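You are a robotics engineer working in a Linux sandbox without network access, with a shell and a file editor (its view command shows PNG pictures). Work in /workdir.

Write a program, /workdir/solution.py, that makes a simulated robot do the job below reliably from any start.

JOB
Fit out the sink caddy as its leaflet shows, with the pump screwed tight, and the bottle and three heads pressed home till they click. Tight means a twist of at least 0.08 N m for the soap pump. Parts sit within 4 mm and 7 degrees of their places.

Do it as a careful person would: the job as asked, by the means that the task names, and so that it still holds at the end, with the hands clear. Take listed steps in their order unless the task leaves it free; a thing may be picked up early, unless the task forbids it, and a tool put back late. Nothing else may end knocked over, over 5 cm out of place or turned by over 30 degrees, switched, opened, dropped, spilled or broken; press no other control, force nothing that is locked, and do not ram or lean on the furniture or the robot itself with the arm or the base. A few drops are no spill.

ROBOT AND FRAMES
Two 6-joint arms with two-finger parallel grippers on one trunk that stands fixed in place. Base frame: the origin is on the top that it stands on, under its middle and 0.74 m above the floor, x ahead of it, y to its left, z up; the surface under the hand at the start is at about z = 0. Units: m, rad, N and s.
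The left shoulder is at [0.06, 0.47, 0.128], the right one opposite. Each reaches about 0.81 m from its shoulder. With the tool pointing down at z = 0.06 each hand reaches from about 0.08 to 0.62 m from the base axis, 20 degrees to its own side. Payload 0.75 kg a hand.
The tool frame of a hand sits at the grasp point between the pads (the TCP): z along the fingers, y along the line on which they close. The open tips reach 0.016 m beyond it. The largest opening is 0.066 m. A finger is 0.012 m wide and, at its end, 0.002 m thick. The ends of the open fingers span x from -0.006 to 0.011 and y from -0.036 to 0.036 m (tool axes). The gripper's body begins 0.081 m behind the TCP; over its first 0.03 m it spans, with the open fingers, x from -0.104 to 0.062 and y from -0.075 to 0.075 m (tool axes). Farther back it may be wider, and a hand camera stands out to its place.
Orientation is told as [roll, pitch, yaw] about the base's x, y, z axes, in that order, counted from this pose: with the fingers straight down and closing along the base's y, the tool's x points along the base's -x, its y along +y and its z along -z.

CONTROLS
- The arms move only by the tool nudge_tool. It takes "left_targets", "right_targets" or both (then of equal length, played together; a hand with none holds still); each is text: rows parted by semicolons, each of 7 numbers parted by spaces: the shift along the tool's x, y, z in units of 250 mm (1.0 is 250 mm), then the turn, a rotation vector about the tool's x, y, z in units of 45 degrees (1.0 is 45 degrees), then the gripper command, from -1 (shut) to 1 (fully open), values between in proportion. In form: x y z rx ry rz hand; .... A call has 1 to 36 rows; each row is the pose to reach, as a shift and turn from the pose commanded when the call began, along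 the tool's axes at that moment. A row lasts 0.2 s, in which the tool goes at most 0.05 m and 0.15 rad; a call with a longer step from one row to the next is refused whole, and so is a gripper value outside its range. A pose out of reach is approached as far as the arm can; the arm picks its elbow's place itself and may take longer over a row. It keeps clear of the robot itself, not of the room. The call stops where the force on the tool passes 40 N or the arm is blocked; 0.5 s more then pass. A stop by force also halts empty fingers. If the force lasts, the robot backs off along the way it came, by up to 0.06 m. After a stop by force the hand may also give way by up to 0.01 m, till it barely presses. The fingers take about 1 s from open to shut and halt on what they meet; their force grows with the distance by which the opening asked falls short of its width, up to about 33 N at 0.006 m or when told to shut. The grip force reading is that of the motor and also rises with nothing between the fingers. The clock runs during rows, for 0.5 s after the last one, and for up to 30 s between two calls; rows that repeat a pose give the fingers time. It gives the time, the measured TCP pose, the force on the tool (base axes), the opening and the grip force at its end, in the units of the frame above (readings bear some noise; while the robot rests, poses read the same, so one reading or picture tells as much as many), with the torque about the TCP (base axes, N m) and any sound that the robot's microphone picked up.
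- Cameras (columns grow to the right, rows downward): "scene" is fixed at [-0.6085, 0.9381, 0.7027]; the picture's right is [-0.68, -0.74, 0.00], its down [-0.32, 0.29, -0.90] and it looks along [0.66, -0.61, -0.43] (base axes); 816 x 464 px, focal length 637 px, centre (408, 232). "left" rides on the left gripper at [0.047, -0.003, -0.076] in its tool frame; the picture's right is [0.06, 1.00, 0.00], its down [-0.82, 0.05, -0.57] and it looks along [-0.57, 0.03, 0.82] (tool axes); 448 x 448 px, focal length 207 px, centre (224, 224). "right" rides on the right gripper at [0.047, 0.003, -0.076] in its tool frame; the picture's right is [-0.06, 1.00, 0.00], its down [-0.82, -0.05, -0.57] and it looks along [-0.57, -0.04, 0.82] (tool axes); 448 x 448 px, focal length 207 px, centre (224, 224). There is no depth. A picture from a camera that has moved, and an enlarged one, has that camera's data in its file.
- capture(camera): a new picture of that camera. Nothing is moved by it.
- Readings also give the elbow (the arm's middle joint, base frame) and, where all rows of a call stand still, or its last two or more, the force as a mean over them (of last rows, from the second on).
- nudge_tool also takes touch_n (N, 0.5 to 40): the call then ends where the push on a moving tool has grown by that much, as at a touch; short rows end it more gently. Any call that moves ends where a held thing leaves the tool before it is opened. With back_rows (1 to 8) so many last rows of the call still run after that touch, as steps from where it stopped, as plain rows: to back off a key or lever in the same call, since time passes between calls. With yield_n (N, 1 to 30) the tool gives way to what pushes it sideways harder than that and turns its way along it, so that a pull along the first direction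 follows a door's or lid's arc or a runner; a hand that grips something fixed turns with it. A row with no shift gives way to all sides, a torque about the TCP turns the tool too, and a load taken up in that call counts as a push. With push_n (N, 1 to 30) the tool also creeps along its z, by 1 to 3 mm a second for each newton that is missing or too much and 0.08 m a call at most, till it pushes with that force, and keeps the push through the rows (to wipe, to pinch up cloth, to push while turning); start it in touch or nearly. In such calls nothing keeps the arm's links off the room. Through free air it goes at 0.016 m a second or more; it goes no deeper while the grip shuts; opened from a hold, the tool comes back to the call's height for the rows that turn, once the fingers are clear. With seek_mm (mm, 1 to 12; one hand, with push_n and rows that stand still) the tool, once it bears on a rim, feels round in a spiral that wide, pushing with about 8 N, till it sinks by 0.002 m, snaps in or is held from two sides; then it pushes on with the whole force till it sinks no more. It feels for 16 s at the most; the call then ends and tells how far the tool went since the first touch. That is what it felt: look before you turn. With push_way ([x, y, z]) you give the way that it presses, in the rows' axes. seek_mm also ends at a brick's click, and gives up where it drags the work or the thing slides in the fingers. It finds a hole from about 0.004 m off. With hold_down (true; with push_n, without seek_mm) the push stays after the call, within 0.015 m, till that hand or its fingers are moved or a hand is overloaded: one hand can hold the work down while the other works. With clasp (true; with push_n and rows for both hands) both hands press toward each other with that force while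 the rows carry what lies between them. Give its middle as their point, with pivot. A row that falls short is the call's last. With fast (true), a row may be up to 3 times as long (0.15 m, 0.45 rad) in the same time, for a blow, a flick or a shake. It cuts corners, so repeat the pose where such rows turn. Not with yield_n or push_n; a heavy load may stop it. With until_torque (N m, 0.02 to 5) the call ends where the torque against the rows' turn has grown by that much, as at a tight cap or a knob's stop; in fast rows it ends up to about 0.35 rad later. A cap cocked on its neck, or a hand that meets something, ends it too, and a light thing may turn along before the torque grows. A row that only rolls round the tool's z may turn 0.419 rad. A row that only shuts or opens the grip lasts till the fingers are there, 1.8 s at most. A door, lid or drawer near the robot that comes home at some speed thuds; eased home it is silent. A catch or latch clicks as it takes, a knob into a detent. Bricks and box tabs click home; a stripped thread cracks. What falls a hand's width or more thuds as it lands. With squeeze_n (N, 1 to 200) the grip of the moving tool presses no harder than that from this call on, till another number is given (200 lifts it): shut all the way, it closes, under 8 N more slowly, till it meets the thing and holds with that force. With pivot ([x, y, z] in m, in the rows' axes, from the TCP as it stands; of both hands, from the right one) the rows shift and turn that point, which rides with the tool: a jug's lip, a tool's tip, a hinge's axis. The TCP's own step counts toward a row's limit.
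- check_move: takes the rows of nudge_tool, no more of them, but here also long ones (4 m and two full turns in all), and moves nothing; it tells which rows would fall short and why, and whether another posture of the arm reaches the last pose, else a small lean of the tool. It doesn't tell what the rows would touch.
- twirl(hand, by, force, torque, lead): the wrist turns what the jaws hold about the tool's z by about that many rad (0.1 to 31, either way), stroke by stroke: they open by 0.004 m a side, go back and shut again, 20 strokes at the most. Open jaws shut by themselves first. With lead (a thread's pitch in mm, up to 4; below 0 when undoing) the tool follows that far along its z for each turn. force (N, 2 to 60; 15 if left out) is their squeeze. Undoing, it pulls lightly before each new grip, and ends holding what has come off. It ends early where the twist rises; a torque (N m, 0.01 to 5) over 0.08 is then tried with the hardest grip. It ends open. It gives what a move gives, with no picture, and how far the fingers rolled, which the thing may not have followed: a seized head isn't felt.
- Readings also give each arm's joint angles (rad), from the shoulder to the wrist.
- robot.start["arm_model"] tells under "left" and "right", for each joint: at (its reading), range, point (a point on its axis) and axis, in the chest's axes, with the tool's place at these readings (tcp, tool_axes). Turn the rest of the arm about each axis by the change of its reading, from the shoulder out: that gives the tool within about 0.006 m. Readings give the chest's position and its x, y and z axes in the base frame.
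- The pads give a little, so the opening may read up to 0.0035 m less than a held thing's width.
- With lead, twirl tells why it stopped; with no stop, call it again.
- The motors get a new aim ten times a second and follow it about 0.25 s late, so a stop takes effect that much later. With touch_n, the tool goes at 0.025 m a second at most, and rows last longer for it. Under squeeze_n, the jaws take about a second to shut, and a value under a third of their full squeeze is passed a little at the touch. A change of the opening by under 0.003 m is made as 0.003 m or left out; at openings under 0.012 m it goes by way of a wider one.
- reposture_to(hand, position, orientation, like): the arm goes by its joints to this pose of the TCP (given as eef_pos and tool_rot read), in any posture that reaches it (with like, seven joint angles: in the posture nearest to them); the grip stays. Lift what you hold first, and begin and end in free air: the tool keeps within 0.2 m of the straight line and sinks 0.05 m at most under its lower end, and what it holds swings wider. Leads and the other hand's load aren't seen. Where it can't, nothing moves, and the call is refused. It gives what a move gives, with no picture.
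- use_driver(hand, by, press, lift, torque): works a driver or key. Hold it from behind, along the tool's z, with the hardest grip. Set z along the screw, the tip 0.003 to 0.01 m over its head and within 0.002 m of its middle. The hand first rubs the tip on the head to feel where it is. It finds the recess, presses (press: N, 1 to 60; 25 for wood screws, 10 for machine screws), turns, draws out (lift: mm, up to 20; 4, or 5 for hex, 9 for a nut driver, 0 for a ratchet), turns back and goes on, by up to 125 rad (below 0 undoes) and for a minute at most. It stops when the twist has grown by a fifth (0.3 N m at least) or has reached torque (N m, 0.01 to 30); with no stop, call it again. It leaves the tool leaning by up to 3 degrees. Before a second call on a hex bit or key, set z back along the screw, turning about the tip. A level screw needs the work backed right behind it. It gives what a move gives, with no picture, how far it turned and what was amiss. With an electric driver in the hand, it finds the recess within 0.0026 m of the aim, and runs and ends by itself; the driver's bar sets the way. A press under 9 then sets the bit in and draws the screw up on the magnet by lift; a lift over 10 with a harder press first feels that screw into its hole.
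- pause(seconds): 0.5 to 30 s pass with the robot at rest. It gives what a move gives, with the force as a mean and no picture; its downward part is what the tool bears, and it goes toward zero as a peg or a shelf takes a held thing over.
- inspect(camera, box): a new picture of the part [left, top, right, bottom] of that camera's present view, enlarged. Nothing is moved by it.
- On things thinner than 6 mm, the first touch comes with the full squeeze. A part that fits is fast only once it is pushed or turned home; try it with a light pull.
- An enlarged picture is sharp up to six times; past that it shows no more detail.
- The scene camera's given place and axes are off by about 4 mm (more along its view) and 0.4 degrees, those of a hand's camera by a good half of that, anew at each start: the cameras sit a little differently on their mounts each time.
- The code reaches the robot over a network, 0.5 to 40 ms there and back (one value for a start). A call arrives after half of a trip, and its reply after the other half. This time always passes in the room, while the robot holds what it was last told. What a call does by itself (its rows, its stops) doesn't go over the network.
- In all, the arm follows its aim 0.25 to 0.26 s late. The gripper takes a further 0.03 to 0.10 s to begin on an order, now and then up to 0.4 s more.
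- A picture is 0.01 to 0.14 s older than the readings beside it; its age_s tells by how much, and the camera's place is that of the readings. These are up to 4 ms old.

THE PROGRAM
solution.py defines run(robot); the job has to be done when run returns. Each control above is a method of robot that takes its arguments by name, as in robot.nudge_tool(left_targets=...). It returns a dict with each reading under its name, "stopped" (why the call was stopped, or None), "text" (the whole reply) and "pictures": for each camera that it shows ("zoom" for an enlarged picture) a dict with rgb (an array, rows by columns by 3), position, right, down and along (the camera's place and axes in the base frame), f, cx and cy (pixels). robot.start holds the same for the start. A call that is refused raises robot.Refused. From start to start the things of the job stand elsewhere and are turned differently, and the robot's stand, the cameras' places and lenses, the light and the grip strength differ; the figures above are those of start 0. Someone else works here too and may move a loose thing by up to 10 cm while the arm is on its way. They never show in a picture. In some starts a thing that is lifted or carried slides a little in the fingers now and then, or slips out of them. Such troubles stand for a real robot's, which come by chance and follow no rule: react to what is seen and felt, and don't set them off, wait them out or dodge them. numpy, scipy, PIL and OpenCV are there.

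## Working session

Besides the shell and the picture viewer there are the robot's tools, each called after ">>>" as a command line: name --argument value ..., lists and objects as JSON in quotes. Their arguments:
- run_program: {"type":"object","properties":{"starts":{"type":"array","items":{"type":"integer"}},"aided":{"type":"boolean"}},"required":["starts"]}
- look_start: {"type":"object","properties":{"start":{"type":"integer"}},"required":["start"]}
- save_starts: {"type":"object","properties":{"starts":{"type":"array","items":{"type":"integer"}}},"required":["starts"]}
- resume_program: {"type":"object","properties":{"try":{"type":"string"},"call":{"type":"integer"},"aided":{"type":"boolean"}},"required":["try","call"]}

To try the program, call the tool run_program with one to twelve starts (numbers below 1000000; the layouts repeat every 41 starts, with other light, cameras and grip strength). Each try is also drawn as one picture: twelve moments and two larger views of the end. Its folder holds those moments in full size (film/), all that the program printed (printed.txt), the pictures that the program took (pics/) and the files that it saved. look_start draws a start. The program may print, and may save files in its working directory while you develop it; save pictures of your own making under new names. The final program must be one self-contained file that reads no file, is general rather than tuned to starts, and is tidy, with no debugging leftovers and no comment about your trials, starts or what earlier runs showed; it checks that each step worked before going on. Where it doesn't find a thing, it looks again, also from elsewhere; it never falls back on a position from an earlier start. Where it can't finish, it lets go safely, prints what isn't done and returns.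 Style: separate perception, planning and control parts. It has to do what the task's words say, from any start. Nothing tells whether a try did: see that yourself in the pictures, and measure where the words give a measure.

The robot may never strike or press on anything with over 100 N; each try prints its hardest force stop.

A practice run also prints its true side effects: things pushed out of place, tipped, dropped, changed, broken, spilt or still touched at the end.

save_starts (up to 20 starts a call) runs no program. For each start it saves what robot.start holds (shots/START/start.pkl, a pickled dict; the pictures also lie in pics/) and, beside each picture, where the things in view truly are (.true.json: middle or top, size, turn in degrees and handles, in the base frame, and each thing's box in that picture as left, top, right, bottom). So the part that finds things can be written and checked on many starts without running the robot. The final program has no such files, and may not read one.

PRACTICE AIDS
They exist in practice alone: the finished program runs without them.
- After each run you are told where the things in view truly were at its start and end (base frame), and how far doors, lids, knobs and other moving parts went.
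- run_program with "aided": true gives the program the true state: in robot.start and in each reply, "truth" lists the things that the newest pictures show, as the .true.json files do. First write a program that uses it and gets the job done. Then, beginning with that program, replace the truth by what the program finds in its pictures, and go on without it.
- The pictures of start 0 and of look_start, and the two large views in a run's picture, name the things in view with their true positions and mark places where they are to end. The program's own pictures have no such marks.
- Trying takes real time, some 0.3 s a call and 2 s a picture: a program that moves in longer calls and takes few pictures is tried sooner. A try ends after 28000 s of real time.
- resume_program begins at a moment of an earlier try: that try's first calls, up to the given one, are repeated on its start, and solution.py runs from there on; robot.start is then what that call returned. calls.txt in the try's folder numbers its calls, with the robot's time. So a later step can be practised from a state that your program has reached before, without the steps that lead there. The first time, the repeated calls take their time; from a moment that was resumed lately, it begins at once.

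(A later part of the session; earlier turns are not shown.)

```bash
cd /workdir && cat dev/src/45_world*
```

```text
# ======================================================================================
# Perception: the model of the table
# ======================================================================================

SEARCH_ORDER = ("leaflet", "block", "first divider", "second divider", "bottle", "blue pad", "yellow pad",
                "red pad", "cup head", "cup handle", "dish head", "pump", "dish handle", "pump head")


def levelled(T):
    return shift(*T[:2, 3]) @ spin(2, np.arctan2(T[1, 0], T[0, 0]))


def fit_rider(shape, T, views, blockers, reach):
    """Fits a shape that stands loosely in another."""
    guess = Guess(shape, T, certainty(reach / 3, 2 * DEG), shape.centre * [1, 1, 0.3])
    fit([guess], views, narrowing(reach), blockers)
    return guess


class World:
    """Where the table ends and where each thing is; a thing in a hand or lost has no pose."""

    def __init__(self):
        self.things = kit()
        self.caddy, self.block = self.things["caddy"], self.things["block"]
        self.parts = [thing for thing in self.things.values() if thing.parent]
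        self.edges = None

    def present(self, *without):
        return [thing for thing in self.things.values() if thing.pose is not None and thing not in without]

    def loose(self):
        return [part for part in self.parts if part.pose is not None and part.rider_of is None]

    def latching(self, part):
        """The parts up to this one that click home, the most likely to be loose first: what has not
        clicked or stands high, then the bottle, which every twist of the pump works on, then the latest."""
        due = [other for other in self.parts[:self.parts.index(part) + 1] if other.fastening == "click"]
        return sorted(due[:1] + due[:0:-1], key=lambda other: other.fast and self.misfit(other)[0] < 2.5 * MM)

    def layout(self, *without):
        return {thing: thing.pose for thing in self.present(*without)}

    def solids(self, *without):
        placed = [thing.shape.solids.placed(thing.pose, 0.7 * MM) for thing in self.present(*without)]
        return [Solids.joined(placed)] if placed else []

    def put(self, thing, T):
        """Notes a thing's new pose; what stands in it goes along."""
        for rider in self.present():
            if rider.rider_of is thing and thing.pose is not None:
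                self.put(rider, T @ inverse(thing.pose) @ rider.pose)
        thing.pose = T

    def planned(self, part):
        """Where the parts before this one will be when its turn has come."""
        poses = {self.caddy: self.caddy.pose}
        for earlier in self.parts[:self.parts.index(part)]:
            poses[earlier] = poses[earlier.parent] @ earlier.seat
        return poses

    def seat_of(self, part):
        """The part's pose when fitted: on its parent, and turned as the caddy is."""
        seat = part.parent.pose @ part.seat
        ahead = (inverse(seat) @ self.caddy.pose)[:2, 0]
        return seat @ spin(2, np.arctan2(ahead[1], ahead[0]))

    def misfit(self, part):
        """How far the part is off its seat: upward, sideways and in angle."""
        offs = inverse(self.seat_of(part)) @ part.pose @ part.kind.symmetries
        off = offs[np.argmax(np.trace(offs, axis1=1, axis2=2))]
        away = apply(off, part.shape.centre) - part.shape.centre
        angle = angle_between(off[:3, 2], UP) if part.kind.turns == ROUND else length(vector_of(off[:3, :3]))
        return away[2], length(away[:2]), angle

    def sits_right(self, part):
        """Whether the part is on its seat. What has clicked cannot be far off, however it looks."""
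        height, aside, angle = self.misfit(part)
        slack = 1.0 if not part.fastening else 2.0 if part.fastening == "click" else 1.5
        return (part.fast or not part.fastening) and abs(height) < 2 * MM * slack \
            and aside < 3.2 * MM * slack and angle < 5.5 * DEG * slack

    def ready_to_fasten(self, part):
        """Whether the part stands so near its seat that it can be clicked or screwed home."""
        height, aside, angle = self.misfit(part)
        return bool(part.fastening) and height < 9 * MM and aside < 6 * MM and angle < 10 * DEG

    def refine(self, thing, views, blockers, reach):
        """A guess of the thing's pose near the known one."""
        return (fit_rider if thing.rider_of else refit)(thing.shape, thing.pose, views, blockers, reach)

    def find_over_seat(self, part, views, blockers):
        """The best guess of a part that stands anywhere between its seat and its entry."""
        sunk = self.misfit(part)[0]
        best = fit_rider(part.shape, part.pose, views, blockers, 5 * MM)
        for height in np.arange(0, part.entry + 4 * MM, 7 * MM):
            if best.support < 0.8:
                guess = fit_rider(part.shape, raised(part.pose, height - sunk), views, blockers, 7 * MM)
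                best = max(best, guess, key=lambda guess: guess.support)
        return best

    def confirm(self, thing, scan):
        """Whether the scan shows the thing about where it was; refines its pose."""
        views, blockers = scan.facing(apply(thing.pose, thing.shape.centre), thing.shape.radius / 2), self.solids(thing)
        if thing.parent and thing.rider_of is thing.parent:
            guess = self.find_over_seat(thing, views, blockers)
        else:
            guess = self.refine(thing, views, blockers, 5 * MM)
        there = guess.support > 0.6 or guess.support > 0.45 and scan.likeness(thing, guess.pose) > 0.5
        LOG("   confirm", thing.name, round(guess.support, 2), round(guess.seen, 2), round(scan.likeness(thing, guess.pose), 2))  #DEV
        if there:
            self.put(thing, guess.pose)
        return there

    def follow_caddy(self, scan, overviews):
        """Finds the caddy anew, near where it was."""
        last = self.caddy.pose
        yaws = np.arctan2(last[1, 0], last[0, 0]) + np.arange(-12, 13) * 4 * DEG
        matches = [match_caddy(views[0], last[:2, 3], (0.13, 0.13), yaws) for views in overviews]
        for merit, near in sorted(matches, key=lambda match: -match[0])[:5]:
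            if merit > 0.05:
                self.put(self.caddy, near)
                if self.confirm(self.caddy, scan):
                    return
        self.put(self.caddy, last)
        raise Trouble("the caddy was not found again")

    def found_in(self, thing, carrier, T, scan):
        thing.pose, thing.rider_of = T, carrier
        if not self.confirm(thing, scan):
            thing.pose = thing.rider_of = None
        return thing.pose is not None

    def seek(self, thing, scan):
        """Looks for a thing in the packing block, if it came in it, on the table and, if it is its
        turn, in its seat."""
        thing.rider_of = None
        if thing.packed is None or self.block.pose is None \
                or not self.found_in(thing, self.block, self.block.pose @ thing.packed, scan):
            thing.pose = scan.search(thing, self.edges, self.solids())
        if thing.pose is None and thing is next(part for part in self.parts if not part.fitted):
            self.found_in(thing, thing.parent, self.seat_of(thing), scan)
        if thing.pose is not None:
            thing.fast &= thing.rider_of is thing.parent
            scan.explain(thing.shape, thing.pose)
        LOG("   seek", thing.name, None if thing.pose is None else apply(thing.pose, thing.shape.centre) * 1e3)  #DEV

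    def take_stock(self, overviews, held):
        """Confirms what was known and searches for the rest. Returns what was not found; that
        stays in the model where it was last seen."""
        scan = Scan([view for group in overviews for view in group[1:]])
        self.edges = self.edges or scan.table_edges()
        scan.confine(self.edges)
        if not self.confirm(self.caddy, scan):
            self.follow_caddy(scan, overviews)
        loose = [thing for thing in map(self.things.get, SEARCH_ORDER) if not thing.fitted and thing not in held]
        lost = {thing: (thing.pose, thing.rider_of) for thing in loose
                if thing.pose is None or not self.confirm(thing, scan)}
        for thing in lost:
            thing.pose = None
        for thing in self.present():
            scan.explain(thing.shape, thing.pose)
        for thing in lost:
            self.seek(thing, scan)
        missing = [thing for thing in lost if thing.pose is None]
        for thing in missing:
            thing.pose, thing.rider_of = lost[thing]
        return missing
```

```bash
cd /workdir && cat dev/src/85_skills*
```

```text
# ======================================================================================
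# Control: picking up, setting down and fitting
# ======================================================================================

THREAD, PITCH, TIGHT = 4 * np.pi, 3 * MM, 0.14
OTHER_ARM = certainty(1 * MM, 0.15 * DEG)
DABS = np.array([(0, 0), (0, 0), (0.8, 0), (-0.8, 0), (0, 0.8), (0, -0.8)]) * MM


def circling(force, turns):
    """Forces for successive rows: steadily downward, with a small part that goes round."""
    angle = np.arange(6 * turns) * 60 * DEG
    sway = min(0.4 * force, 2.0) * np.c_[np.cos(angle), np.sin(angle), 0 * angle]
    return np.vstack([sway, np.zeros((2, 3))]) - force * UP


def upright(tool, axis):
    """The tool at its height and roll, pointing straight down the vertical through this point."""
    return shift(*axis[:2], tool[2, 3]) @ spin(2, np.arctan2(-tool[1, 0], -tool[0, 0])) @ DOWNWARD


class Fitter(Explorer):
    """The skills of the job. Each raises Trouble when what it sees or feels is not as planned."""

    def view_of(self, hand, shape, T):
        outline = apply(T, shape.centre + 1.15 * (shape.points - shape.centre))
        return [self.rig.close_up(self.rig.station(hand.side), outline)]

    def check(self, guess, name, views):
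        SHOW(name, guess, views, self)  #DEV
        if guess.support < 0.55:
            raise Trouble(f"the {name} is not where it was expected")

    def look_at(self, hand, thing, reach):
        """Refines the pose of a thing that rests on the table or stands in another."""
        views = self.view_of(hand, thing.shape, thing.pose)
        guess = self.world.refine(thing, views, self.blockers(thing), reach)
        self.check(guess, thing.name, views)
        self.world.put(thing, guess.pose)

    def load_guess(self, hand, shift_doubt, turn_doubt, slide=0.0, turn=0.0):
        """The part in the hand; it can only slide and turn between the pads."""
        load, tool = hand.load, hand.tool
        prior = certainty((shift_doubt, 0.5 * MM, shift_doubt), (1.5 * DEG, turn_doubt, 1.5 * DEG), tool[:3, :3])
        T = raised(tool, -slide) @ shift(z=10 * MM) @ spin(1, turn) @ shift(z=-10 * MM) @ load.pose
        return Guess(load.shape, T, prior, apply(inverse(load.pose), 10 * MM * UP))

    def look_at_load(self, hand):
        """Checks that the part is still in the hand and finds how it sits there."""
        part = hand.load.part
        if not hand.holds():
            raise Trouble(f"the {part.name} has slipped out of the fingers")
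        views, best = self.view_of(hand, part.shape, hand.tool @ hand.load.pose), None
        for slide, turn in itertools.product((0, 7 * MM, 14 * MM), np.array([0, -12, 12, -25, 25]) * DEG):
            if best is None or best.support < 0.75:
                guess = self.load_guess(hand, 2 * MM, 4 * DEG, slide, turn)
                fit([guess], views, narrowing(6 * MM), self.blockers(part))
                best = guess if best is None or guess.support > best.support + 0.05 else best
        self.check(best, part.name + " in the hand", views)
        hand.load.pose = inverse(hand.tool) @ best.pose

    def draw_back(self, hand, tool, distance, upward):
        """Takes the hand to the tool pose and back from there, as far as the arm has room."""
        poses = np.array([hand.arm.backed(tool, share * distance, upward) for share in (0, 0.25, 0.5, 0.75, 1)])
        q, room = hand.arm.solve(poses)
        possible = (room > -0.02) & self.space(hand).fits_arm(q, 0)
        self.rig.slide(hand, *poses[:1 + np.argmin(np.r_[possible[1:], False])])

    def close_in(self, hand, part, stance):
        """Takes the open fingers from the hover to both sides of the part."""
        self.rig.slide(hand, hand.arm.backed(part.pose @ stance.hold.tool, 30 * MM, stance.upward))
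        self.look_at(hand, part, 3 * MM)
        self.rig.grip(hand, stance.hold.gap)
        self.ease_in(hand, part.pose @ stance.hold.tool, stance.upward)

    def ease_in(self, hand, tool, upward):
        """Takes the open fingers the last of the way; if they bear on something there, the push is taken off."""
        for distance, rounds in ((18 * MM, 2), (4 * MM, 1), (0, 3)):
            miss = self.rig.ease(hand, hand.arm.backed(tool, distance, upward), rounds, 1 * MM)
        if length(miss) > 2.5 * MM:
            miss = self.rig.ease(hand, tool, 3, 1.5 * MM)
        LOG("   eased in", miss * 1e3, hand.force)  #DEV
        if length(miss) > 5 * MM:
            raise Trouble("the fingers met something on their way in")
        if hand.force[2] > 0.7 * RESISTANCE:
            self.rig.slide(hand, raised(hand.tool, 1.5 * MM))

    def grasp(self, hand, part, hold, T):
        """Shuts the fingers on the part that stands at T."""
        self.rig.pinch(hand, part.kind.soft)
        LOG("   grasp gap", hand.gap)  #DEV
        least = 0.5 * hold.width if part.kind.soft else max(hold.width - 6 * MM, 1 * MM)
        if not least < hand.gap < hold.width + 2 * MM:
            self.rig.grip(hand, hold.gap)
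            raise Trouble(f"the fingers did not get hold of the {part.name}")
        held = inverse(hand.tool) @ T
        held[1, 3] -= apply(held, apply(hold.tool, 10 * MM * UP))[1]
        hand.load = Load(part, hold, held, hand.gap)

    def approach(self, part, stance):
        """Brings a hand's open fingers to both sides of a part; returns the hand."""
        hand = self.rig.hands[stance.side]
        self.go(self.rig.other(hand), PARKED)
        part.pose = stance.place
        self.remap()
        self.go_to(hand, hand.arm.backed(stance.tool, HOVER, stance.upward))
        if part.rider_of is self.world.block:
            self.look_at(hand, part.rider_of, 6 * MM)
        self.look_at(hand, part, 6 * MM)
        self.rig.check_reach(hand, part.pose @ stance.hold.tool)
        self.close_in(hand, part, stance)
        return hand

    def take(self, part, stance):
        hand = self.approach(part, stance)
        self.grasp(hand, part, stance.hold, part.pose)
        part.pose = part.rider_of = part.packed = None
        self.remap()
        return hand

    def pick(self, part, stance):
        depth = part.depth
        hand = self.take(part, stance)
        self.draw_back(hand, raised(hand.tool, depth), 20 * MM, 1)
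        self.look_at_load(hand)

    def tool_for(self, hand, place):
        return hand.arm.within_reach(place @ inverse(hand.load.pose), place[:3, 3], 4 * DEG)

    def let_go(self, hand, stance, carrier, tool):
        """Leaves the part on the carrier (None for the table), centred at this pose of the tool."""
        part = hand.load.part
        part.pose, part.rider_of = tool @ hand.load.pose, carrier
        self.withdraw(hand, stance, tool)

    def withdraw(self, hand, stance, tool):
        """Opens the fingers as wide as there is room, centres them at the tool pose and draws them back."""
        hand.load = None
        gap, wide = stance.hold.gap, min(stance.hold.gap + 12 * MM, OPEN)
        roomy = self.space(hand).with_gap(wide).fits_hand(hand.q[None], 4 * MM)[0]
        self.rig.grip(hand, wide if roomy else gap)
        self.rig.ease(hand, tool, 2, 2 * MM)
        self.draw_back(hand, tool, HOVER, stance.upward)
        self.rig.grip(hand, OPEN)
        self.remap()

    def set_down(self, hand, stance):
        part = hand.load.part
        self.go_to(hand, hand.arm.backed(self.tool_for(hand, raised(stance.place, 8 * MM)), 20 * MM, 1))
        self.look_at_load(hand)
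        for height, rounds in ((6 * MM, 1), (2 * MM, 2), (-1.5 * MM, 1)):
            miss = self.rig.ease(hand, self.tool_for(hand, raised(stance.place, height)), rounds)
        LOG("   set down miss", miss * 1e3, hand.force)  #DEV
        self.let_go(hand, stance, None, hand.tool)
        part.pose = stance.place
        self.look_at(hand, part, 6 * MM)

    def put_away(self, hand):
        """Lowers the load onto open table, however it hangs in the fingers, and lets go."""
        drop = max(apply(hand.load.pose, hand.load.part.shape.points)[:, 2].max(), 17 * MM)
        tools = np.array([shift(*spot[:2], drop + 2 * MM) @ spin(2, yaw * DEG) @ DOWNWARD
                          for spot in open_spots(self.terrain) for yaw in (0, 90, -90)]).reshape(-1, 4, 4)
        q, room = hand.arm.solve(raised(tools, 40 * MM))
        good = (np.minimum(room, hand.arm.solve(tools)[1]) > 0.1) & self.space(hand).allows(q, 15 * MM)
        if not good.any():
            raise Trouble(f"there is no room for the {hand.load.part.name}")
        self.go(hand, q[np.argmax(good)])
        with suppress(Trouble):
            self.rig.slide(hand, tools[np.argmax(good)], touch_n=5)
        self.go(hand, hand.q)
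        hand.load = None
        self.rig.grip(hand, OPEN)
        self.draw_back(hand, hand.tool, HOVER, 1)

    def hand_over(self, giver, giving, taking):
        part, taker = giver.load.part, self.rig.other(giver)
        self.go(taker, PARKED)
        self.go_to(giver, self.tool_for(giver, giving.place))
        self.look_at_load(giver)
        T = giver.tool @ giver.load.pose
        self.go_to(taker, taker.arm.backed(T @ taking.hold.tool, 2 * HOVER, 0))
        for distance, reach in ((HOVER, 5 * MM), (30 * MM, 3 * MM)):
            self.rig.slide(taker, taker.arm.backed(T @ taking.hold.tool, distance, 0))
            views = self.view_of(taker, part.shape, T)
            guess = Guess(part.shape, T, certainty(reach / 2, 1.5 * DEG))
            fit([guess], views, narrowing(reach), self.blockers(part))
            self.check(guess, part.name + " in the other hand", views)
            T = guess.pose
        self.rig.grip(taker, taking.hold.gap)
        self.ease_in(taker, T @ taking.hold.tool, 0)
        self.grasp(taker, part, taking.hold, T)
        self.withdraw(giver, giving, giver.tool)
        self.draw_back(giver, giver.tool, HOVER / 2, 0)
        self.look_at_load(taker)
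        self.go(giver, PARKED)

    def watch(self, hand, points, tools):
        """Takes the other hand to where it sees the points, clear of this one at these tool poses."""
        watcher = self.rig.other(hand)
        centres, radii = arm_balls(hand.arm, np.vstack([hand.q, hand.arm.solve(np.array(tools))[0]]))
        space = Space(watcher.arm, self.terrain, (centres.reshape(-1, 3), np.tile(radii, len(centres)) + 0.025))
        blockers = Solids.joined([POLE.solids, arm_solids(hand.arm, hand.q, hand.gap), *self.blockers()])
        self.go(watcher, best_view(space, watcher.q, points, blockers, (hand.tool @ hand.arm.mount)[:3, 3]))

    def site_views(self, hand, part, T):
        """Both hand cameras' views of the caddy and of the part, which is about at T. If the caddy
        has shifted, the model follows it."""
        caddy = self.world.caddy
        site = np.vstack([apply(place, part.shape.points) for place in (T, self.world.seat_of(part))])
        targets = np.vstack([site + 12 * MM, site - 12 * MM]), apply(caddy.pose, CADDY.points * 1.1)
        stations = [self.rig.station(h.side) for h in (hand, self.rig.other(hand))]
        views = [self.rig.close_up(station, points) for station in stations for points in targets]
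        guess = refit(CADDY, caddy.pose, views[1::2], self.blockers(caddy), 9 * MM, {stations[1]: OTHER_ARM})
        self.check(guess, caddy.name, views[1::2])
        self.world.put(caddy, guess.pose)
        return views

    def fit_site(self, views, part, guess, reach):
        """Fits the part's guess, its parent and the caddy at once, as the first camera's arm reckons them."""
        parent, caddy = part.parent, self.world.caddy
        guesses = {caddy: Guess(CADDY, caddy.pose, certainty((reach, reach, 0.7 * MM), (0.15 * DEG, 0.15 * DEG, 7 * reach)))}
        if parent is not caddy:
            guesses[parent] = Guess(parent.shape, parent.pose, certainty((reach / 2, reach / 2, 1 * MM), 2 * DEG))
        guesses[part] = guess
        fit(list(guesses.values()), views, narrowing(reach), self.blockers(*guesses), {views[-1].station: OTHER_ARM})
        for thing, fitted in guesses.items():
            self.check(fitted, thing.name, views)
        self.world.put(caddy, levelled(guesses[caddy].pose))
        if parent is not caddy:
            self.world.put(parent, guesses[parent].pose)

    def over_seat(self, hand, place):
        """The posture that holds the load a little above its entry, aside from whatever stands close."""
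        steps = [spin(2, heading * DEG)[:3, 0] * aside * MM for aside in (0, 4, 8, 12) for heading in range(0, 360, 45)]
        tools = [self.tool_for(hand, shift(*step) @ raised(place, hand.load.part.entry + 15 * MM)) for step in steps]
        q, room = hand.arm.solve(np.array(tools))
        free = sum(self.space(hand).allows(q, margin) & (room > -0.02) for margin in (4 * MM, 7 * MM))
        return q[np.argmax(free)]

    def offer(self, hand, stance):
        """Brings the held part to just over its seat; returns its pose when seated."""
        part = hand.load.part
        variant = inverse(self.world.seat_of(part)) @ stance.place
        self.go(hand, self.over_seat(hand, stance.place))
        self.look_at_load(hand)
        rim = apply(self.world.seat_of(part), ring(part.entry + 6 * MM, 0.03, count=12))
        self.watch(hand, rim, [stance.tool, hand.arm.backed(stance.tool, HOVER, stance.upward)])
        guess = self.load_guess(hand, 1.5 * MM, 3 * DEG)
        self.fit_site(self.site_views(hand, part, guess.pose), part, guess, 4 * MM)
        hand.load.pose = inverse(hand.tool) @ guess.pose
        return self.world.seat_of(part) @ variant

    def height_over(self, hand, place):
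        return (hand.tool @ hand.load.pose)[2, 3] - place[2, 3]

    def bear_on(self, hand, place, lead, forces):
        """Bears on the mouth of the held part, aimed at the place from lead below where it is. The
        aim gives way where the caddy guides the part; elsewhere it is steered back to the middle."""
        load, part, height = hand.load, hand.load.part, self.height_over(hand, place)
        mouth = part.kind.mouth * UP
        aside = (apply(hand.tool @ load.pose, mouth) - apply(place, mouth)) * [1, 1, 0]
        if part.parent is self.world.caddy and not part.kind.soft:
            load.trim = aside / 2 * (height < part.entry - 4 * MM)
        else:
            load.trim = np.clip(load.trim - aside / 2, -3 * MM, 3 * MM)
        there = shift(*load.trim) @ raised(place, height - lead)
        end = apply(there, part.shape.centre * UP) - part.shape.centre * UP + mouth
        self.rig.bear(hand, self.tool_for(hand, there), end, forces)
        LOG("   bear", round(-forces[-1][2], 1), (apply(hand.tool @ load.pose, mouth) - apply(place, mouth)) * 1e3, hand.force, hand.gap)  #DEV

    def back_out(self, hand, place):
        part = hand.load.part
        self.rig.slide(hand, self.tool_for(hand, raised(place, part.entry + 15 * MM)), speed=0.04)
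        part.rider_of = None
        raise Stuck(f"the {part.name} does not go in")

    def enter(self, hand, place, rim):
        """Dabs the held part at its opening, whose rim it meets at this height, till it is in."""
        self.rig.ease(hand, self.tool_for(hand, raised(place, rim + 8 * MM)))
        for dab in DABS:
            for height, rounds in ((4 * MM, 5), (0, 1), (-3 * MM, 1)):
                self.rig.ease(hand, self.tool_for(hand, raised(place @ shift(*dab), rim + height)), rounds)
                LOG("   at", round(height * 1e3, 1), ((hand.tool @ hand.load.pose)[:3, 3] - place[:3, 3]) * 1e3, hand.force)  #DEV
            if self.height_over(hand, place) > rim - 2.5 * MM:
                self.bear_on(hand, place, 1.5 * MM, circling(2.5, 2))
            if self.height_over(hand, place) < rim - 2.5 * MM:
                return
        self.back_out(hand, place)

    def sink(self, hand, place):
        """Lets the held part down with a light, circling push till it stops; returns its height."""
        part, height, force, stalls = hand.load.part, self.height_over(hand, place), 2.0, 0
        while stalls < (3 if height > (7 if part.fastening else 2) * MM else 1) and height > -4 * MM and force < 13:
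            sliding = force == 2 and 20 * MM < height < part.entry - 5 * MM
            lead = np.clip(height - 18 * MM, 2 * MM, 7 * MM) if sliding else 1.5 * MM
            self.bear_on(hand, place, lead, circling(force, 1 if sliding else 2))
            sunk, height = height - self.height_over(hand, place), self.height_over(hand, place)
            if sunk > 0.8 * MM:
                force, stalls = max(force - sunk / (2 * MM), 2.0), 0
            else:
                force, stalls = force + 1.5, stalls + (hand.force[2] > 3)
        return height

    def press(self, hand, place, clicks):
        """Pushes on the held part, harder and harder, till more than so many clicks have been heard."""
        force = 10
        with suppress(Trouble):
            while self.rig.clicks == clicks and force < 50 and hand.force[2] < 35 \
                    and self.height_over(hand, place) > -4 * MM:
                self.bear_on(hand, place, 0, np.array([-force * UP] * 4))
                force += 4
        hand.load.part.fast |= self.rig.clicks > clicks

    def push_home(self, hand, place):
        """Takes the held part, which has entered, to its seat."""
        part, clicks = hand.load.part, self.rig.clicks
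        part.rider_of = part.parent
        if self.sink(hand, place) > 11 * MM and self.rig.clicks == clicks and not part.fast:
            self.back_out(hand, place)
        if part.fastening == "click":
            self.press(hand, place, clicks)

    def release(self, hand, stance, place):
        """Takes the push off the held part, which is about at the place, and lets go of it there."""
        part = hand.load.part
        if part.kind.soft:
            self.rig.ease(hand, self.tool_for(hand, raised(place, 0.5 * MM)), 4, 0.8 * MM)
        else:
            self.bear_on(hand, place, 0, np.array([-0.5 * UP] * 3))
        SNAP(self, hand, "down")  #DEV
        self.let_go(hand, stance, part.parent, self.tool_for(hand, raised(place, self.height_over(hand, place))))

    def insert(self, hand, stance):
        """Puts the held part into its seat. A thread is left to meet its mate under the part's own weight."""
        part = hand.load.part
        place = self.offer(hand, stance)
        for rim in sorted({part.entry, part.entry - part.kind.mouth}, reverse=True):
            self.enter(hand, place, rim)
        if part.fastening == "screw":
            self.let_go(hand, stance, part.parent, hand.tool)
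        else:
            self.push_home(hand, place)
            self.release(hand, stance, place)

    def reseat(self, part, stance):
        """Lifts a part that stands in its parent a little, which frees it if it is jammed and lets
        a latch take again, and pushes it home. Returns the hand."""
        seats = self.world.seat_of(part) @ part.kind.symmetries
        place = seats[np.argmax(np.trace(inverse(stance.place) @ seats, axis1=1, axis2=2))]
        hand = self.take(part, stance)
        if part.fast:
            place = hand.tool @ hand.load.pose
        part.rider_of, height = part.parent, self.height_over(hand, place)
        for lift in (4 * MM, 8 * MM):
            self.rig.ease(hand, self.tool_for(hand, raised(place, height + lift)), 2, 1 * MM)
        LOG("   lifted", round(self.height_over(hand, place) * 1e3, 1), hand.force)  #DEV
        self.push_home(hand, place)
        self.release(hand, stance, place)
        return hand

    def push(self, part, stance):
        """Presses on a part with the fingertips. Returns the hand."""
        hand = self.approach(part, stance)
        place, part.pose = part.pose, None
        hand.load = Load(part, stance.hold, inverse(stance.hold.tool), hand.gap)
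        self.remap()
        self.press(hand, place, self.rig.clicks)
        hand.load, part.pose = None, place
        self.draw_back(hand, hand.tool, HOVER, stance.upward)
        self.rig.grip(hand, OPEN)
        self.remap()
        return hand

    def turn(self, hand, axis, angle):
        """Turns the hand about the upright axis, bearing down lightly. Returns the twist that it meets."""
        T = upright(hand.tool, axis)
        self.rig.bear(hand, T, T[:3, 3], np.tile(-6 * UP, (int(angle / 0.13) + 3, 1)), hand.arm.sign * angle)
        LOG("   turn", round(angle, 2), hand.tool[:3, 3] * 1e3, hand.force, round(hand.torque[2], 2))  #DEV
        return hand.torque[2]

    def stroke(self, hand, part, axis, end):
        """Turns the gripped part till the wrist's roll is at the end, the part is tight or the
        fingers slip off it. Returns the angle."""
        start, sign = hand.q[5], hand.arm.sign
        twist = [self.turn(hand, axis, angle) for angle in (0, 0, 0.15)][-1]
        while not part.fast and sign * (end - hand.q[5]) > 0.3 and length(hand.tool[:2, 3] - axis[:2]) < 4 * MM:
            before, twist = twist, self.turn(hand, axis, 0.3)
            part.fast = (before + twist) / 2 > TIGHT
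        return sign * (hand.q[5] - start)

    def screw(self, part, stance, route):
        """Turns the part down its thread, stroke by stroke, in a grip that slips before the thread
        can strip. Returns the hand."""
        hand = self.approach(part, stance)
        axis, turned = (part.pose @ stance.hold.tool)[:3, 3], 0.0
        start, end = route.roll_span(hand.side, hand.q)[::int(hand.arm.sign)]
        while not part.fast and turned < 1.5 * THREAD:
            self.rig.grip(hand, stance.hold.gap)
            self.rig.follow(hand, densely([hand.q, np.r_[hand.q[:5], start]], 0.02))
            height = stance.tool[2, 3] - PITCH * min(turned, THREAD) / (2 * np.pi)
            self.rig.ease(hand, upright(raised(hand.tool, height - hand.tool[2, 3]), axis), 3, 1 * MM)
            self.rig.grip(hand, 0, 18 if turned < THREAD + 1 else 26)
            turned += max(self.stroke(hand, part, axis, end), 0.5)
        self.withdraw(hand, stance, upright(hand.tool, axis))
        return hand

    def verify(self, hand, part):
        """Finds out how a part stands in or on its parent."""
        views = self.site_views(hand, part, part.pose)
        guess = self.world.find_over_seat(part, views, self.blockers(part))
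        guess = Guess(part.shape, guess.pose, certainty(2 * MM, 3 * DEG))
        self.fit_site(views, part, guess, 4 * MM)
        self.world.put(part, guess.pose)
        self.remap()
        LOG("   misfit", np.array(self.world.misfit(part)) / [MM, MM, DEG])  #DEV
```

```bash
cd /workdir && cat dev/src/80_explore* dev/src/70_control* dev/devtools.py dev/ev.py
```

```text
# ======================================================================================
# Control: moving about and looking
# ======================================================================================

class Explorer:
    """Moves the arms through free space and keeps the model of the table up to date."""

    def __init__(self, robot):
        self.rig, self.world = Rig(robot), World()
        self.hands = list(self.rig.hands.values())
        self.surveys = 0
        self.remap()

    def carrier(self):
        return next((hand for hand in self.hands if hand.load), None)

    def loads(self, *without):
        return [hand.load.part.shape.solids.placed(hand.tool @ hand.load.pose, 0.7 * MM)
                for hand in self.hands if hand.load and hand.load.part not in without]

    def blockers(self, *without):
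        return self.world.solids(*without) + self.loads(*without)

    def terrain_with(self, *layouts):
        """The terrain of the layouts (thing: pose or None) taken together."""
        placed = [(POLE, np.eye(4))] + [(FOOT_GUARD, hand.arm.base) for hand in self.hands]
        placed += [(thing.shape, T) for layout in layouts for thing, T in layout.items() if T is not None]
        return Terrain(placed, self.world.edges)

    def remap(self):
        self.terrain = self.terrain_with(self.world.layout())

    def space(self, hand):
        other = self.rig.other(hand)
        load = hand.load and (hand.load.part.shape, hand.load.pose)
        return Space(hand.arm, self.terrain, arm_balls(other.arm, other.q), max(hand.gap, 0), load)

    def go(self, hand, q):
        if hand.adrift:
            self.rig.set_aim(hand, hand.q - hand.arm.droop(hand.q)[0])
        if travel(q - hand.q) > 0.03:
            self.rig.follow(hand, self.space(hand).path(hand.q, q))

    def go_to(self, hand, T):
        self.go(hand, hand.arm.reach(T[None])[0])

    def reached(self, hand, q):
        """Like go, for a posture that can be done without."""
        try:
            self.go(hand, q)
        except Trouble as trouble:
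            LOG("   not reached:", trouble)  #DEV
            return False
        return True

    def rise(self):
        for hand in self.hands:
            self.rig.set_aim(hand, lifted(hand.q, 0.03))
            self.rig.follow(hand, densely([hand.q, lifted(hand.q, 0.25)], 0.02))
        for hand in self.hands:
            self.go(hand, PARKED)

    def survey(self, hand, variant):
        """Overviews of this arm's half of the table: per station a plain and two enlarged ones."""
        sign = 1 if hand.side == "left" else -1
        found = []
        for x, y in ((0.1, 0.42), (0.31, 0.42), (0.52, 0.42), (0.52, 0.14), (0.31, 0.14), (0.1, 0.14)):
            point = np.array([x + 0.05 * np.sin(2 * variant), sign * (y - 0.045 * (variant % 3)), 0.02])
            q, cameras = viewpoints(self.space(hand), point, (0.36, 0.42), np.array([0, 12, 24, 34]) * DEG)
            cost = 0.15 * travel(q - hand.q) + angle_between(cameras[:, :3, 3] - point, UP) \
                + 2 * np.abs(cameras[:, variant % 2, 0])
            if len(q) and self.reached(hand, q[np.argmin(cost)]):
                station = self.rig.station(hand.side)
                station.robot = Solids.joined([station.robot, *self.loads()])
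                found.append([self.rig.picture(station, box) for box in (None, (0, 0, 236, 236), (212, 0, 448, 236))])
        self.go(hand, PARKED)
        return found

    def study_caddy(self, hand, caddy, sightings, taken):
        """Views the caddy in widely different postures; returns its pose after calibrating."""
        arms = {h.side: h.arm for h in self.hands}
        top = apply(caddy, RIM * UP)
        q, cameras = viewpoints(self.space(hand), top, (0.22, 0.32, 0.44), np.array([0, 20, 38, 50]) * DEG)
        worth = (0.6 + 0.4 * np.abs(cameras[:, :3, 0] @ caddy[:3, 0])) / length(cameras[:, :3, 3] - top) ** 0.3
        chosen = [q[np.argmax(worth)]]
        while len(chosen) < 11:
            chosen.append(q[np.argmax(travel(q[:, None] - chosen).min(1) * worth)])
        while chosen:
            index = np.argmin(travel(np.array(chosen) - hand.q)) if len(chosen) < 11 else 0
            if not self.reached(hand, chosen.pop(index)):
                continue
            station = self.rig.station(hand.side)
            known = sum(s.side == hand.side for s in sightings) >= 2
            outline = apply(caddy, CADDY.points * [1.1, 1.3, 1])
            views = [self.rig.close_up(station, outline) if known else self.rig.picture(station)]
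            KEPT.append(views)  #DEV
            taken.append(views)
            sighting = locate_on_caddy(views, caddy, known)
            if sighting:
                sightings.append(sighting)
                caddy = calibrate(arms, sightings, caddy)[0]
        self.go(hand, PARKED)
        return caddy

    def overviews(self):
        """Overviews of the whole table, from other viewpoints each time."""
        self.surveys += 1
        return [views for hand in self.hands for views in self.survey(hand, self.surveys - 1)]

    def get_bearings(self):
        """Finds the caddy and calibrates both arms. Returns the overviews."""
        for _ in range(4):
            overviews = self.overviews()
            caddy = find_caddy(overviews)
            if caddy is None:
                continue
            sightings, taken = [], list(overviews)
            for hand in self.hands:
                caddy = self.study_caddy(hand, caddy, sightings, taken)
            for reaches in ([5, 3, 2, 1.5], [2.5, 1.5, 1.2]):
                for views in taken:
                    self.rig.locate(views[0].station)
                sightings = [s for s in (sight_caddy(views, caddy, np.array(reaches) * MM) for views in taken) if s]
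                caddy, misses = calibrate({h.side: h.arm for h in self.hands}, sightings, caddy)
            LOG("calibration", [sum(s.side == side for s in sightings) for side in SIDES], misses.round(1))  #DEV
            if all(sum(s.side == side and miss < 7 for s, miss in zip(sightings, misses)) >= 8 for side in SIDES):
                for views in overviews:
                    self.rig.locate(views[0].station)
                self.world.caddy.pose = caddy
                return overviews
            for hand in self.hands:
                hand.arm.set_errors(np.zeros(18))
        raise Trouble("the caddy was not found")

    def take_stock(self, overviews):
        """Updates the model from these overviews, and from further ones if something is missing."""
        held = [hand.load.part for hand in self.hands if hand.load]
        missing = self.world.take_stock(overviews, held)
        dump(self.rig, overviews, "st%d.pkl" % self.surveys, caddy=self.world.caddy.pose)  #DEV
        self.remap()
        if missing:
            self.world.take_stock(overviews + self.overviews(), held)
            self.remap()


# ======================================================================================
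# Control: the two arms, their grippers and the cameras
# ======================================================================================

DEADBAND = np.array([0.8, 0.8, 1, 2, 2, 4]) * 1e-3
STIFFNESS = np.array([50, 285, 265, 25, 55, 15])
RESISTANCE = 10.0


@dataclass
class Load:
    """A part in a hand: the hold by which it was taken, its pose in the tool frame, the opening at
    which it was taken and the sideways correction of the aim while it is pushed."""
    part: Thing
    hold: Hold
    pose: np.ndarray
    gap: float
    trim: np.ndarray = 0.0

    @cached_property
    def shape(self):
        """The part's shape in the grip, where foam is as narrow as the fingers stand."""
        shape, across = self.part.shape, np.abs(self.hold.tool[:3, 1])
        return shape.scaled(1 - across * (1 - self.gap / self.hold.width)) if self.part.kind.soft else shape


class Hand:
    """One arm with its gripper: its last readings and what it was last told (aim, as joint
    angles). adrift means that the robot has changed that command by itself."""

    def __init__(self, side, start):
        self.side, self.arm = side, Kinematics(side, start)
        self.opening = 1.0
        self.load = None
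        self.aim = None
        self.adrift = False
        self.read(start)

    def read(self, reply):
        self.q = self.arm.joints(reply, self.side)
        self.gap = reply[self.side + "_finger_gap"]
        self.torque = np.array(reply[self.side + "_wrist_torque"])
        self.force = np.array(reply.get(self.side + "_mean force", reply[self.side + "_wrist_force"]))

    @property
    def tool(self):
        return self.arm.tool(self.q)

    def holds(self):
        """Whether the fingers still stand about as they did when they took their load."""
        return self.load is not None and self.gap > 0.6 * self.load.gap


class Rig:
    """The robot's controls in terms of joint paths, true poses and views. clicks counts the
    latches that were heard to take, and pops those that were heard to let go."""

    def __init__(self, robot):
        self.robot = robot
        self.hands = {side: Hand(side, robot.start) for side in SIDES}
        self.pictures = {name: (p["f"], np.array([p["cx"], p["cy"]]), np.array(p["rgb"].shape[1::-1]))
                         for name, p in robot.start["pictures"].items()}
        self.scene_pose = camera_pose(robot.start["pictures"]["scene"])
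        self.clicks = self.pops = 0

    def other(self, hand):
        return self.hands[SIDES[1 - SIDES.index(hand.side)]]

    def call(self, control, **arguments):
        try:
            reply = getattr(self.robot, control)(**arguments)
        except self.robot.Refused as refusal:
            raise Trouble(f"{control} was refused: {refusal}") from None
        if "left_eef_pos" in reply:
            for hand in self.hands.values():
                hand.read(reply)
        heard = str(reply.get("heard"))
        self.clicks += heard.count("snap") + heard.count("click")
        self.pops += heard.count("pop")
        return reply

    def set_aim(self, hand, q):
        """Makes the arm's command known exactly by stating it anew."""
        T = hand.arm.told_tool(q)
        R = (T @ DOWNWARD)[:3, :3]
        angles = [np.arctan2(R[2, 1], R[2, 2]), -np.arcsin(R[2, 0]), np.arctan2(R[1, 0], R[0, 0])]
        self.call("reposture_to", hand=hand.side, position=T[:3, 3].tolist(),
                  orientation=[float(a) for a in angles], like=np.insert(q, 2, 0).tolist())
        hand.aim, hand.adrift = q, False

    def rows(self, hand, aims):
        """The rows for as many of the aims (joint angles) as one call can take."""
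        steps = inverse(hand.arm.told_tool(hand.aim)) @ hand.arm.told_tool(aims[:36])
        turns = np.array([vector_of(T[:3, :3]) for T in steps])
        count = 1 + np.argmax(np.r_[length(turns[:-1]) > 2.4, True])
        return [" ".join(f"{value:.6f}" for value in (*(T[:3, 3] / 0.25), *(turn / (45 * DEG)), hand.opening))
                for T, turn in zip(steps[:count], turns)]

    def send(self, hand, aims, **options):
        """Plays one row for each of the aims; returns the last reply."""
        while len(aims):
            rows = self.rows(hand, aims)
            reply = self.call("nudge_tool", **{hand.side + "_targets": "; ".join(rows)}, **options)
            if reply["stopped"] or any("out of reach" in key for key in reply):
                hand.aim, hand.adrift = hand.q, True
                raise Trouble(reply["stopped"] or "the arm fell short of a pose")
            hand.aim, aims = aims[len(rows) - 1], aims[len(rows):]
        MOVE(hand, reply)  #DEV
        return reply

    def check_reach(self, hand, T):
        q = hand.arm.reach(T[None], hand.q, 1.2)[0]
        rows = self.rows(hand, np.linspace(hand.aim, q - hand.arm.droop(q)[0], 8)[1:])
        if "fall short" in self.call("check_move", **{hand.side + "_targets": "; ".join(rows)})["text"]:
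            raise OutOfReach("the arm cannot go all the way to the part")

    def grip(self, hand, gap, squeeze=200):
        hand.opening = 2 * gap / OPEN - 1
        self.send(hand, hand.aim[None], squeeze_n=squeeze)

    def pinch(self, hand, soft):
        """Shuts the fingers: hard, or lightly and with time for foam to give."""
        for _ in range(6 if soft else 1):
            gap = hand.gap
            self.grip(hand, 0, 8 if soft else 200)
            if abs(gap - hand.gap) < 0.5 * MM:
                break

    def slide(self, hand, *poses, speed=0.08, **options):
        """Takes the tool straight to each of the poses in turn."""
        way = []
        for start, end in zip((hand.tool, *poses), poses):
            twist = twist_between(start, end)
            shares = np.linspace(0, 1, int(length(twist[:3]) / (4 * MM) + length(twist[3:]) / 0.03) + 2)
            way += [nudged(start, share * twist) for share in shares]
        self.follow(hand, hand.arm.reach(np.array(way), hand.q), speed, **options)

    def ease(self, hand, T, rounds=1, tolerance=0.6 * MM):
        """Corrects the command by the joints' misses, allowing for their friction, till the
        tool is at T or something resists. Returns the tool's miss."""
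        q = hand.arm.reach(T[None], hand.q)[0]
        sag, lag = hand.arm.droop(q)
        for _ in range(rounds):
            away, miss = hand.tool[:3, 3] - T[:3, 3], q - hand.q
            distance = length(away)
            if distance < tolerance and np.abs(miss).max() < 0.012 or hand.force @ unit(away) > RESISTANCE:
                break
            leaning = np.clip((hand.aim - hand.q + sag) / lag, -1, 1)
            change = (np.abs(miss) > DEADBAND) * (miss + 0.8 * lag * (np.sign(miss) - leaning))
            self.send(hand, np.linspace(hand.aim, hand.aim + change, int(distance / (6 * MM) + np.abs(miss).max() / 0.05) + 3)[1:])
        return hand.tool[:3, 3] - T[:3, 3]

    def bear(self, hand, T, point, forces, roll=0.0):
        """Aims the tool at T and, one row each, bears on the point with the forces (N), while
        the wrist rolls on by so much."""
        q = hand.arm.reach(T[None], hand.q)[0]
        sag, lag = hand.arm.droop(q)
        J = hand.arm.jacobian(q, point)
        sinking = np.clip(np.linalg.solve(J, [0, 0, -1, 0, 0, 0]), -1, 1)
        aims = q - sag + 0.6 * lag * sinking + forces @ J[:3] / STIFFNESS
        aims[:, 5] += np.linspace(0, roll, len(aims))
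        ramp = np.linspace(hand.aim, aims[0], int(np.abs(aims[0] - hand.aim).max() / 0.03) + 1, endpoint=False)[1:]
        self.send(hand, np.vstack([ramp, aims]))

    def follow(self, hand, path, speed=0.22, rest=1, **options):
        """Goes along a dense path of joint angles, easing in and out."""
        sag, lag = hand.arm.droop(path)
        ahead = np.zeros_like(path)
        for k in range(1, len(path)):
            ahead[k] = np.clip(ahead[k - 1] + (path[k] - path[k - 1]) / 0.01, -1, 1)
        aims = densely([hand.aim, *(path - sag + 0.8 * lag * ahead)[1:]], 0.05)
        tools = hand.arm.told_tool(aims)
        turns = length(np.diff(tools[:, :3, :3], axis=0).reshape(-1, 9)) / np.sqrt(2)
        rows = np.r_[0, np.cumsum(np.maximum.reduce([
            length(np.diff(tools[:, :3, 3], axis=0)) / (0.2 * speed), turns / min(0.135, 1.2 * speed),
            np.abs(np.diff(aims, axis=0)).max(1) / 0.2]) + 1e-9)]
        count = int(rows[-1]) + 3
        pace = np.minimum(np.minimum(np.arange(count), np.arange(count)[::-1]) * 0.4 + 0.3, 1.0)
        while pace.sum() < rows[-1]:
            pace = np.insert(pace, count // 2, 1.0)
        at = np.r_[np.cumsum(pace) / pace.sum(), np.ones(rest)] * rows[-1]
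        return self.send(hand, np.stack([np.interp(at, rows, column) for column in aims.T], -1), **options)

    def station(self, camera):
        station = Station(camera, {s: h.q for s, h in self.hands.items()}, {s: h.gap for s, h in self.hands.items()})
        self.locate(station)
        return station

    def locate(self, station):
        """Works out from the present calibration where the station's camera and the robot were."""
        arms = {side: hand.arm for side, hand in self.hands.items()}
        arm = arms.get(station.camera)
        station.pose = arm.tool(station.joints[station.camera]) @ arm.mount if arm else self.scene_pose
        station.robot = Solids.joined([POLE.solids] + [
            arm_solids(arms[side], station.joints[side], station.gaps[side]) for side in SIDES])

    def picture(self, station, box=None):
        if box is None:
            return View(station, self.call("capture", camera=station.camera)["pictures"][station.camera])
        return View(station, self.call("inspect", camera=station.camera, box=[int(b) for b in box])["pictures"]["zoom"])

    def close_up(self, station, points):
        """An enlarged picture that holds the points, as far as the camera sees them."""
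        focal, centre, size = self.pictures[station.camera]
        local = apply(inverse(station.pose), points)
        pixels = np.clip(centre + focal * local[:, :2] / np.maximum(local[:, 2:], 0.01), 0, size)
        low, high = pixels.min(0), pixels.max(0)
        span = size * np.clip(np.max((high - low + 10) / size), 1 / 6, 1)
        corner = np.clip((low + high - span) / 2, 0, size - span)
        return self.picture(station, np.r_[corner, corner + span])


# ---- dev only ----
import pickle, time, os, sys, glob, json
np.set_printoptions(suppress=True, precision=2, linewidth=200)


class Log:
    def __init__(s, robot):
        s.robot = robot; s.start = robot.start; s.Refused = robot.Refused; s.n = 0; s.log = []; s.keep('start', {}, robot.start, 0)

    def keep(s, name, kw, r, dt):
        r = dict(r); r['pictures'] = {c: {k: v for k, v in p.items() if k != 'rgb'} for c, p in r.get('pictures', {}).items()}
        s.log.append((s.n, name, kw, r, dt))

    def __getattr__(s, name):
        def f(**kw):
            t = time.time(); r = getattr(s.robot, name)(**kw); s.n += 1; s.keep(name, kw, r, time.time() - t); return r
        return f

    def save(s):
        pickle.dump(s.log, open('log.pkl', 'wb'))


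def overlay(view, items, scale=2, blockers=(), robot=False, crop=None):
    im = cv2.resize(view.rgb[..., ::-1], None, fx=scale, fy=scale, interpolation=cv2.INTER_CUBIC)
    for k, (shape, T) in enumerate(items):
        pts = apply(T, shape.outline(T, view.eye, max(1 * MM, 5 / scale * view.pixel_size(T[:3, 3])))[0])
        if not len(pts): continue
        seen = view.shows(pts, blockers) if not robot else np.ones(len(pts), bool)
        for u, s in zip(view.project(pts)[0], seen):
            if view.holds(u, 0): cv2.circle(im, tuple(((u + .5) * scale * 16 - 8).astype(int)), 14, (0, 0, 255) if s else (255, 128, 0), -1, cv2.LINE_AA, 4)
    return im


REC = []; KEPT = []


def dump(rig, groups, name='st.pkl', **extra):
    st = [(v[0].station.camera, v[0].station.joints, v[0].station.gaps, [(w.rgb, w.focal, w.centre) for w in v]) for v in groups]
    pickle.dump((st, REC, rig.robot.start, dict(errors={s: h.arm.errors for s, h in rig.hands.items()}, **extra)), open(name, 'wb'))


def true_poses(TT, colours=None):
    """poses of the kit from a truth list (dev only)"""
    P = {}; pads = 0; divs = 0
    for t in TT:
        n = t['name']; c = np.array(t['centre']); Y = spin(2, t['yaw'] * DEG)
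        name = {'sink caddy': 'caddy', 'packing block': 'block', 'caddy leaflet': 'leaflet', 'dish soap bottle': 'bottle', 'soap pump': 'pump', 'pump head': 'pump head', 'dish brush handle': 'dish handle', 'cup brush handle': 'cup handle', 'dish brush head': 'dish head', 'cup brush head': 'cup head'}.get(n)
        if n == 'washing-up pad': name = ('blue', 'yellow', 'red')[pads] + ' pad'; pads += 1
        if n == 'caddy divider': name = ('first', 'second')[divs] + ' divider'; divs += 1
        K = KINDS[name.split()[-1] if name.endswith(('pad', 'divider')) else name]
        R = Y @ (spin(2, TRUE_TURN.get(name.split()[-1] if 'pad' in name else name, 0) * DEG) @ (lying(0) if t['tilt'] > 45 else np.eye(4)))
        R[:3, 3] = c - apply(R, K.shape.centre); P[name] = R
    return P


TRUE_TURN = {'pump': 180, 'bottle': 0, 'cup head': 180}


SHOTS = [0]


def LOG(*a):
    with open('log.txt', 'a') as f: print(*a, file=f)


def SHOW(name, guess, views, ex):
    SHOTS[0] += 1; d = twist_between(guess.first, guess.frame)
    LOG('  [%d] %s sup %.2f seen %.0f moved %s mm %s deg' % (SHOTS[0], name, guess.support, guess.seen * 1e3, (d[:3] * 1e3).round(1), (d[3:] / DEG).round(1)))
    os.makedirs('see', exist_ok=True); W = ex.world; flat = lambda S: (S.planes.astype('f4'), S.sizes, S.centres, S.radii)
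    thing = next(t for t in W.things.values() if name.startswith(t.name) and not name.startswith(t.name + " head"))
    pickle.dump(dict(name=thing.name, scale=np.ptp(guess.shape.points, axis=0) / np.ptp(thing.shape.points, axis=0), first=guess.first @ shift(*-guess.pivot), pose=guess.pose, prior=guess.prior, pivot=guess.pivot,
                     views=[(cv2.imencode('.jpg', v.rgb, [1, 97])[1], v.focal, v.centre, v.station.pose, flat(v.station.robot)) for v in views],
                     others={t.name: t.pose for t in W.present(thing)}, tools=[h.tool for h in ex.hands]), open('see/%03d.pkl' % SHOTS[0], 'wb'))


def SNAP(ex, hand, tag):
    SHOTS[0] += 1; os.makedirs('see', exist_ok=True); LOG('  [%d] snap %s' % (SHOTS[0], tag))
    p = apply(hand.tool, 0.03 * UP) + 0.07 * np.vstack([np.eye(3), -np.eye(3)])
    cv2.imwrite('see/%03d.jpg' % SHOTS[0], np.vstack([cv2.resize(ex.rig.close_up(ex.rig.station('scene'), p).rgb[..., ::-1], (788, 448)), np.pad(ex.rig.picture(ex.rig.station(hand.side)).rgb[..., ::-1], ((0, 0), (0, 340), (0, 0)))]))


class Counted:
    def __init__(s, robot, n=0, start=None):
        s.robot = robot; s.start = start or robot.start; s.Refused = robot.Refused; s.n = n; s.sounds = []; s.truths = []; s.last = robot.start; s.keys = set(s.start) | {'text', 'stopped', 'left_mean force', 'right_mean force'}

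    def __getattr__(s, name):
        def f(**kw):
            s.n += 1; r = getattr(s.robot, name)(**kw)
            if 'left_eef_pos' in r: s.last = r
            new = {k: v for k, v in r.items() if k not in s.keys and not any(w in k for w in ('truth', 'times;', 'allow a turn', 'taken', 'so far'))}
            if 'heard' in r: s.sounds.append(r['heard'])
            if r.get('truth'): s.truth = r['truth']; s.truths.append((s.n, r['truth']))
            if r['stopped'] or new: LOG('   call', s.n, name, r['stopped'], new)
            return r
        return f


def checkpoint(ex, tag):
    R = ex.rig.robot; W = ex.world
    S = dict(n=R.n, clicks=(ex.rig.clicks, ex.rig.pops, ex.unheard), start=R.start, edges=W.edges, surveys=ex.surveys, things={n: (t.pose, t.rider_of and t.rider_of.name, t.packed, t.fitted, t.fast) for n, t in W.things.items()},
             hands={h.side: (h.arm.errors, h.q, h.gap, h.aim, h.opening, h.adrift, h.load and (h.load.part.name, (h.load.hold.tool, h.load.hold.width), h.load.pose, h.load.gap)) for h in ex.hands})
    pickle.dump(S, open('cp_%d.pkl' % R.n, 'wb')); LOG('CHECKPOINT', tag, R.n, 't', R.last['t'], 'cpu %.0f' % time.process_time())


def restore(robot, cls):
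    """dev/resume.txt holds the checkpoint file to go on from"""
    if robot.start['t'] < 1: return cls(Counted(robot)), False
    S = pickle.load(open('/workdir/' + open('/workdir/dev/resume.txt').read().strip(), 'rb')); ex = cls(Counted(robot, S['n'], S['start'])); load_state(ex, S); return ex, True


def load_state(ex, S):
    W = ex.world; W.edges = S['edges']; ex.surveys = S.get('surveys', 1)
    for n, (T, r, *more) in S['things'].items():
        t = W.things[n]; t.pose = T; t.rider_of = r and W.things[r]
        if more: t.packed, t.fitted, t.fast = (more + [False])[:3]
        else: t.fitted = bool(t.parent) and t.rider_of is t.parent
    for h in ex.hands:
        e, h.q, h.gap, h.aim, h.opening, h.adrift, l = S['hands'][h.side]; h.arm.set_errors(e)
        h.load = l and Load(W.things[l[0]], next((k for k in W.things[l[0]].kind.holds if np.allclose(k.tool, l[1][0])), Hold(*l[1])), l[2], l[3])
    ex.rig.clicks, ex.rig.pops, ex.unheard = S.get("clicks", (S.get("latches", 0), 0, 0)); ex.remap()


def MOVE(hand, reply):
    with open('moves.pkl', 'ab') as f: pickle.dump((hand.side, hand.aim, hand.q, hand.arm.droop(hand.q), hand.arm.jacobian(hand.q).T @ np.r_[hand.force, reply[hand.side + '_wrist_torque']], hand.force, bool(hand.load)), f)


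def run(robot):
    cv2.setNumThreads(1); job, resumed = restore(robot, Job)
    if resumed: job.prepare = lambda: None
    job.work()
    print(*job.rig.robot.sounds)
    with suppress(Trouble): dump(job.rig, job.overviews(), 'end.pkl', caddy=job.world.caddy.pose); checkpoint(job, 'end')
    job.rig.robot.capture(camera='scene'); pickle.dump(job.rig.robot.truths, open('truths.pkl', 'wb'))
    LOG('END', job.rig.robot.n, job.rig.robot.last['t'], 'cpu %.0f' % time.process_time())
import sys,glob,pickle,re,numpy as np
WANT={'caddy divider':[(-39.5,38),(-4.5,38)],'washing-up pad':[(-57,53),(-22,53),(13,53)],'dish soap bottle':[(-113,58)],'soap pump':[(-113,83)],'pump head':[(-99.5,133.3)],
'dish brush handle':[(62,63.5)],'cup brush handle':[(118,73.5)],'dish brush head':[(62,126.7)],'cup brush head':[(118,155)]}
def judge(T):
    c=next(t for t in T if t['name']=='sink caddy'); a=np.radians(c['yaw']); R=np.array([[np.cos(a),np.sin(a),0],[-np.sin(a),np.cos(a),0],[0,0,1]]); out=[]
    for n,W in WANT.items():
        G=sorted([((R@(np.array(t['centre'])-[*c['centre'][:2],0]))*1e3,t) for t in T if t['name']==n],key=lambda x:x[0][0])
        if len(G)!=len(W): out.append((n,99,0,0,None)); continue
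        for (p,t),(x,z) in zip(G,W):
            per={'caddy divider':180,'washing-up pad':180,'dish soap bottle':90,'pump head':360}.get(n); yaw=(t['yaw']-c['yaw']+per/2)%per-per/2 if per else 0
            d=p-[x,0,z]; out.append((n,np.linalg.norm(d),yaw,min(t['tilt'],180-t['tilt']),d.round(1)))
    return out
if __name__=='__main__':
  for run in sorted(glob.glob('/workdir/runs/%03d_start*'%int(sys.argv[1])),key=lambda r:int(r.split('start')[1])):
    L=open(run+'/log.txt').read(); print('==',run.split('/')[-1],(re.findall('END.*',L) or ['running'])[0])
    try: print('  ',open(run+'/printed.txt').read().strip().replace('\n',' | ')[:600])
    except Exception: pass
    try: TT=pickle.load(open(run+'/truths.pkl','rb'))
    except Exception: continue
    if not TT: continue
    T=max((t for n,t in TT[-40:][::-1]),key=len); J=judge(T)
    print('   worst %.1f mm %.0f deg;'%(max(j[1] for j in J),max(np.hypot(j[2],j[3]) for j in J)),[(j[0],j[4],j[2],j[3]) for j in J if j[1]>3 or np.hypot(j[2],j[3])>4])
```

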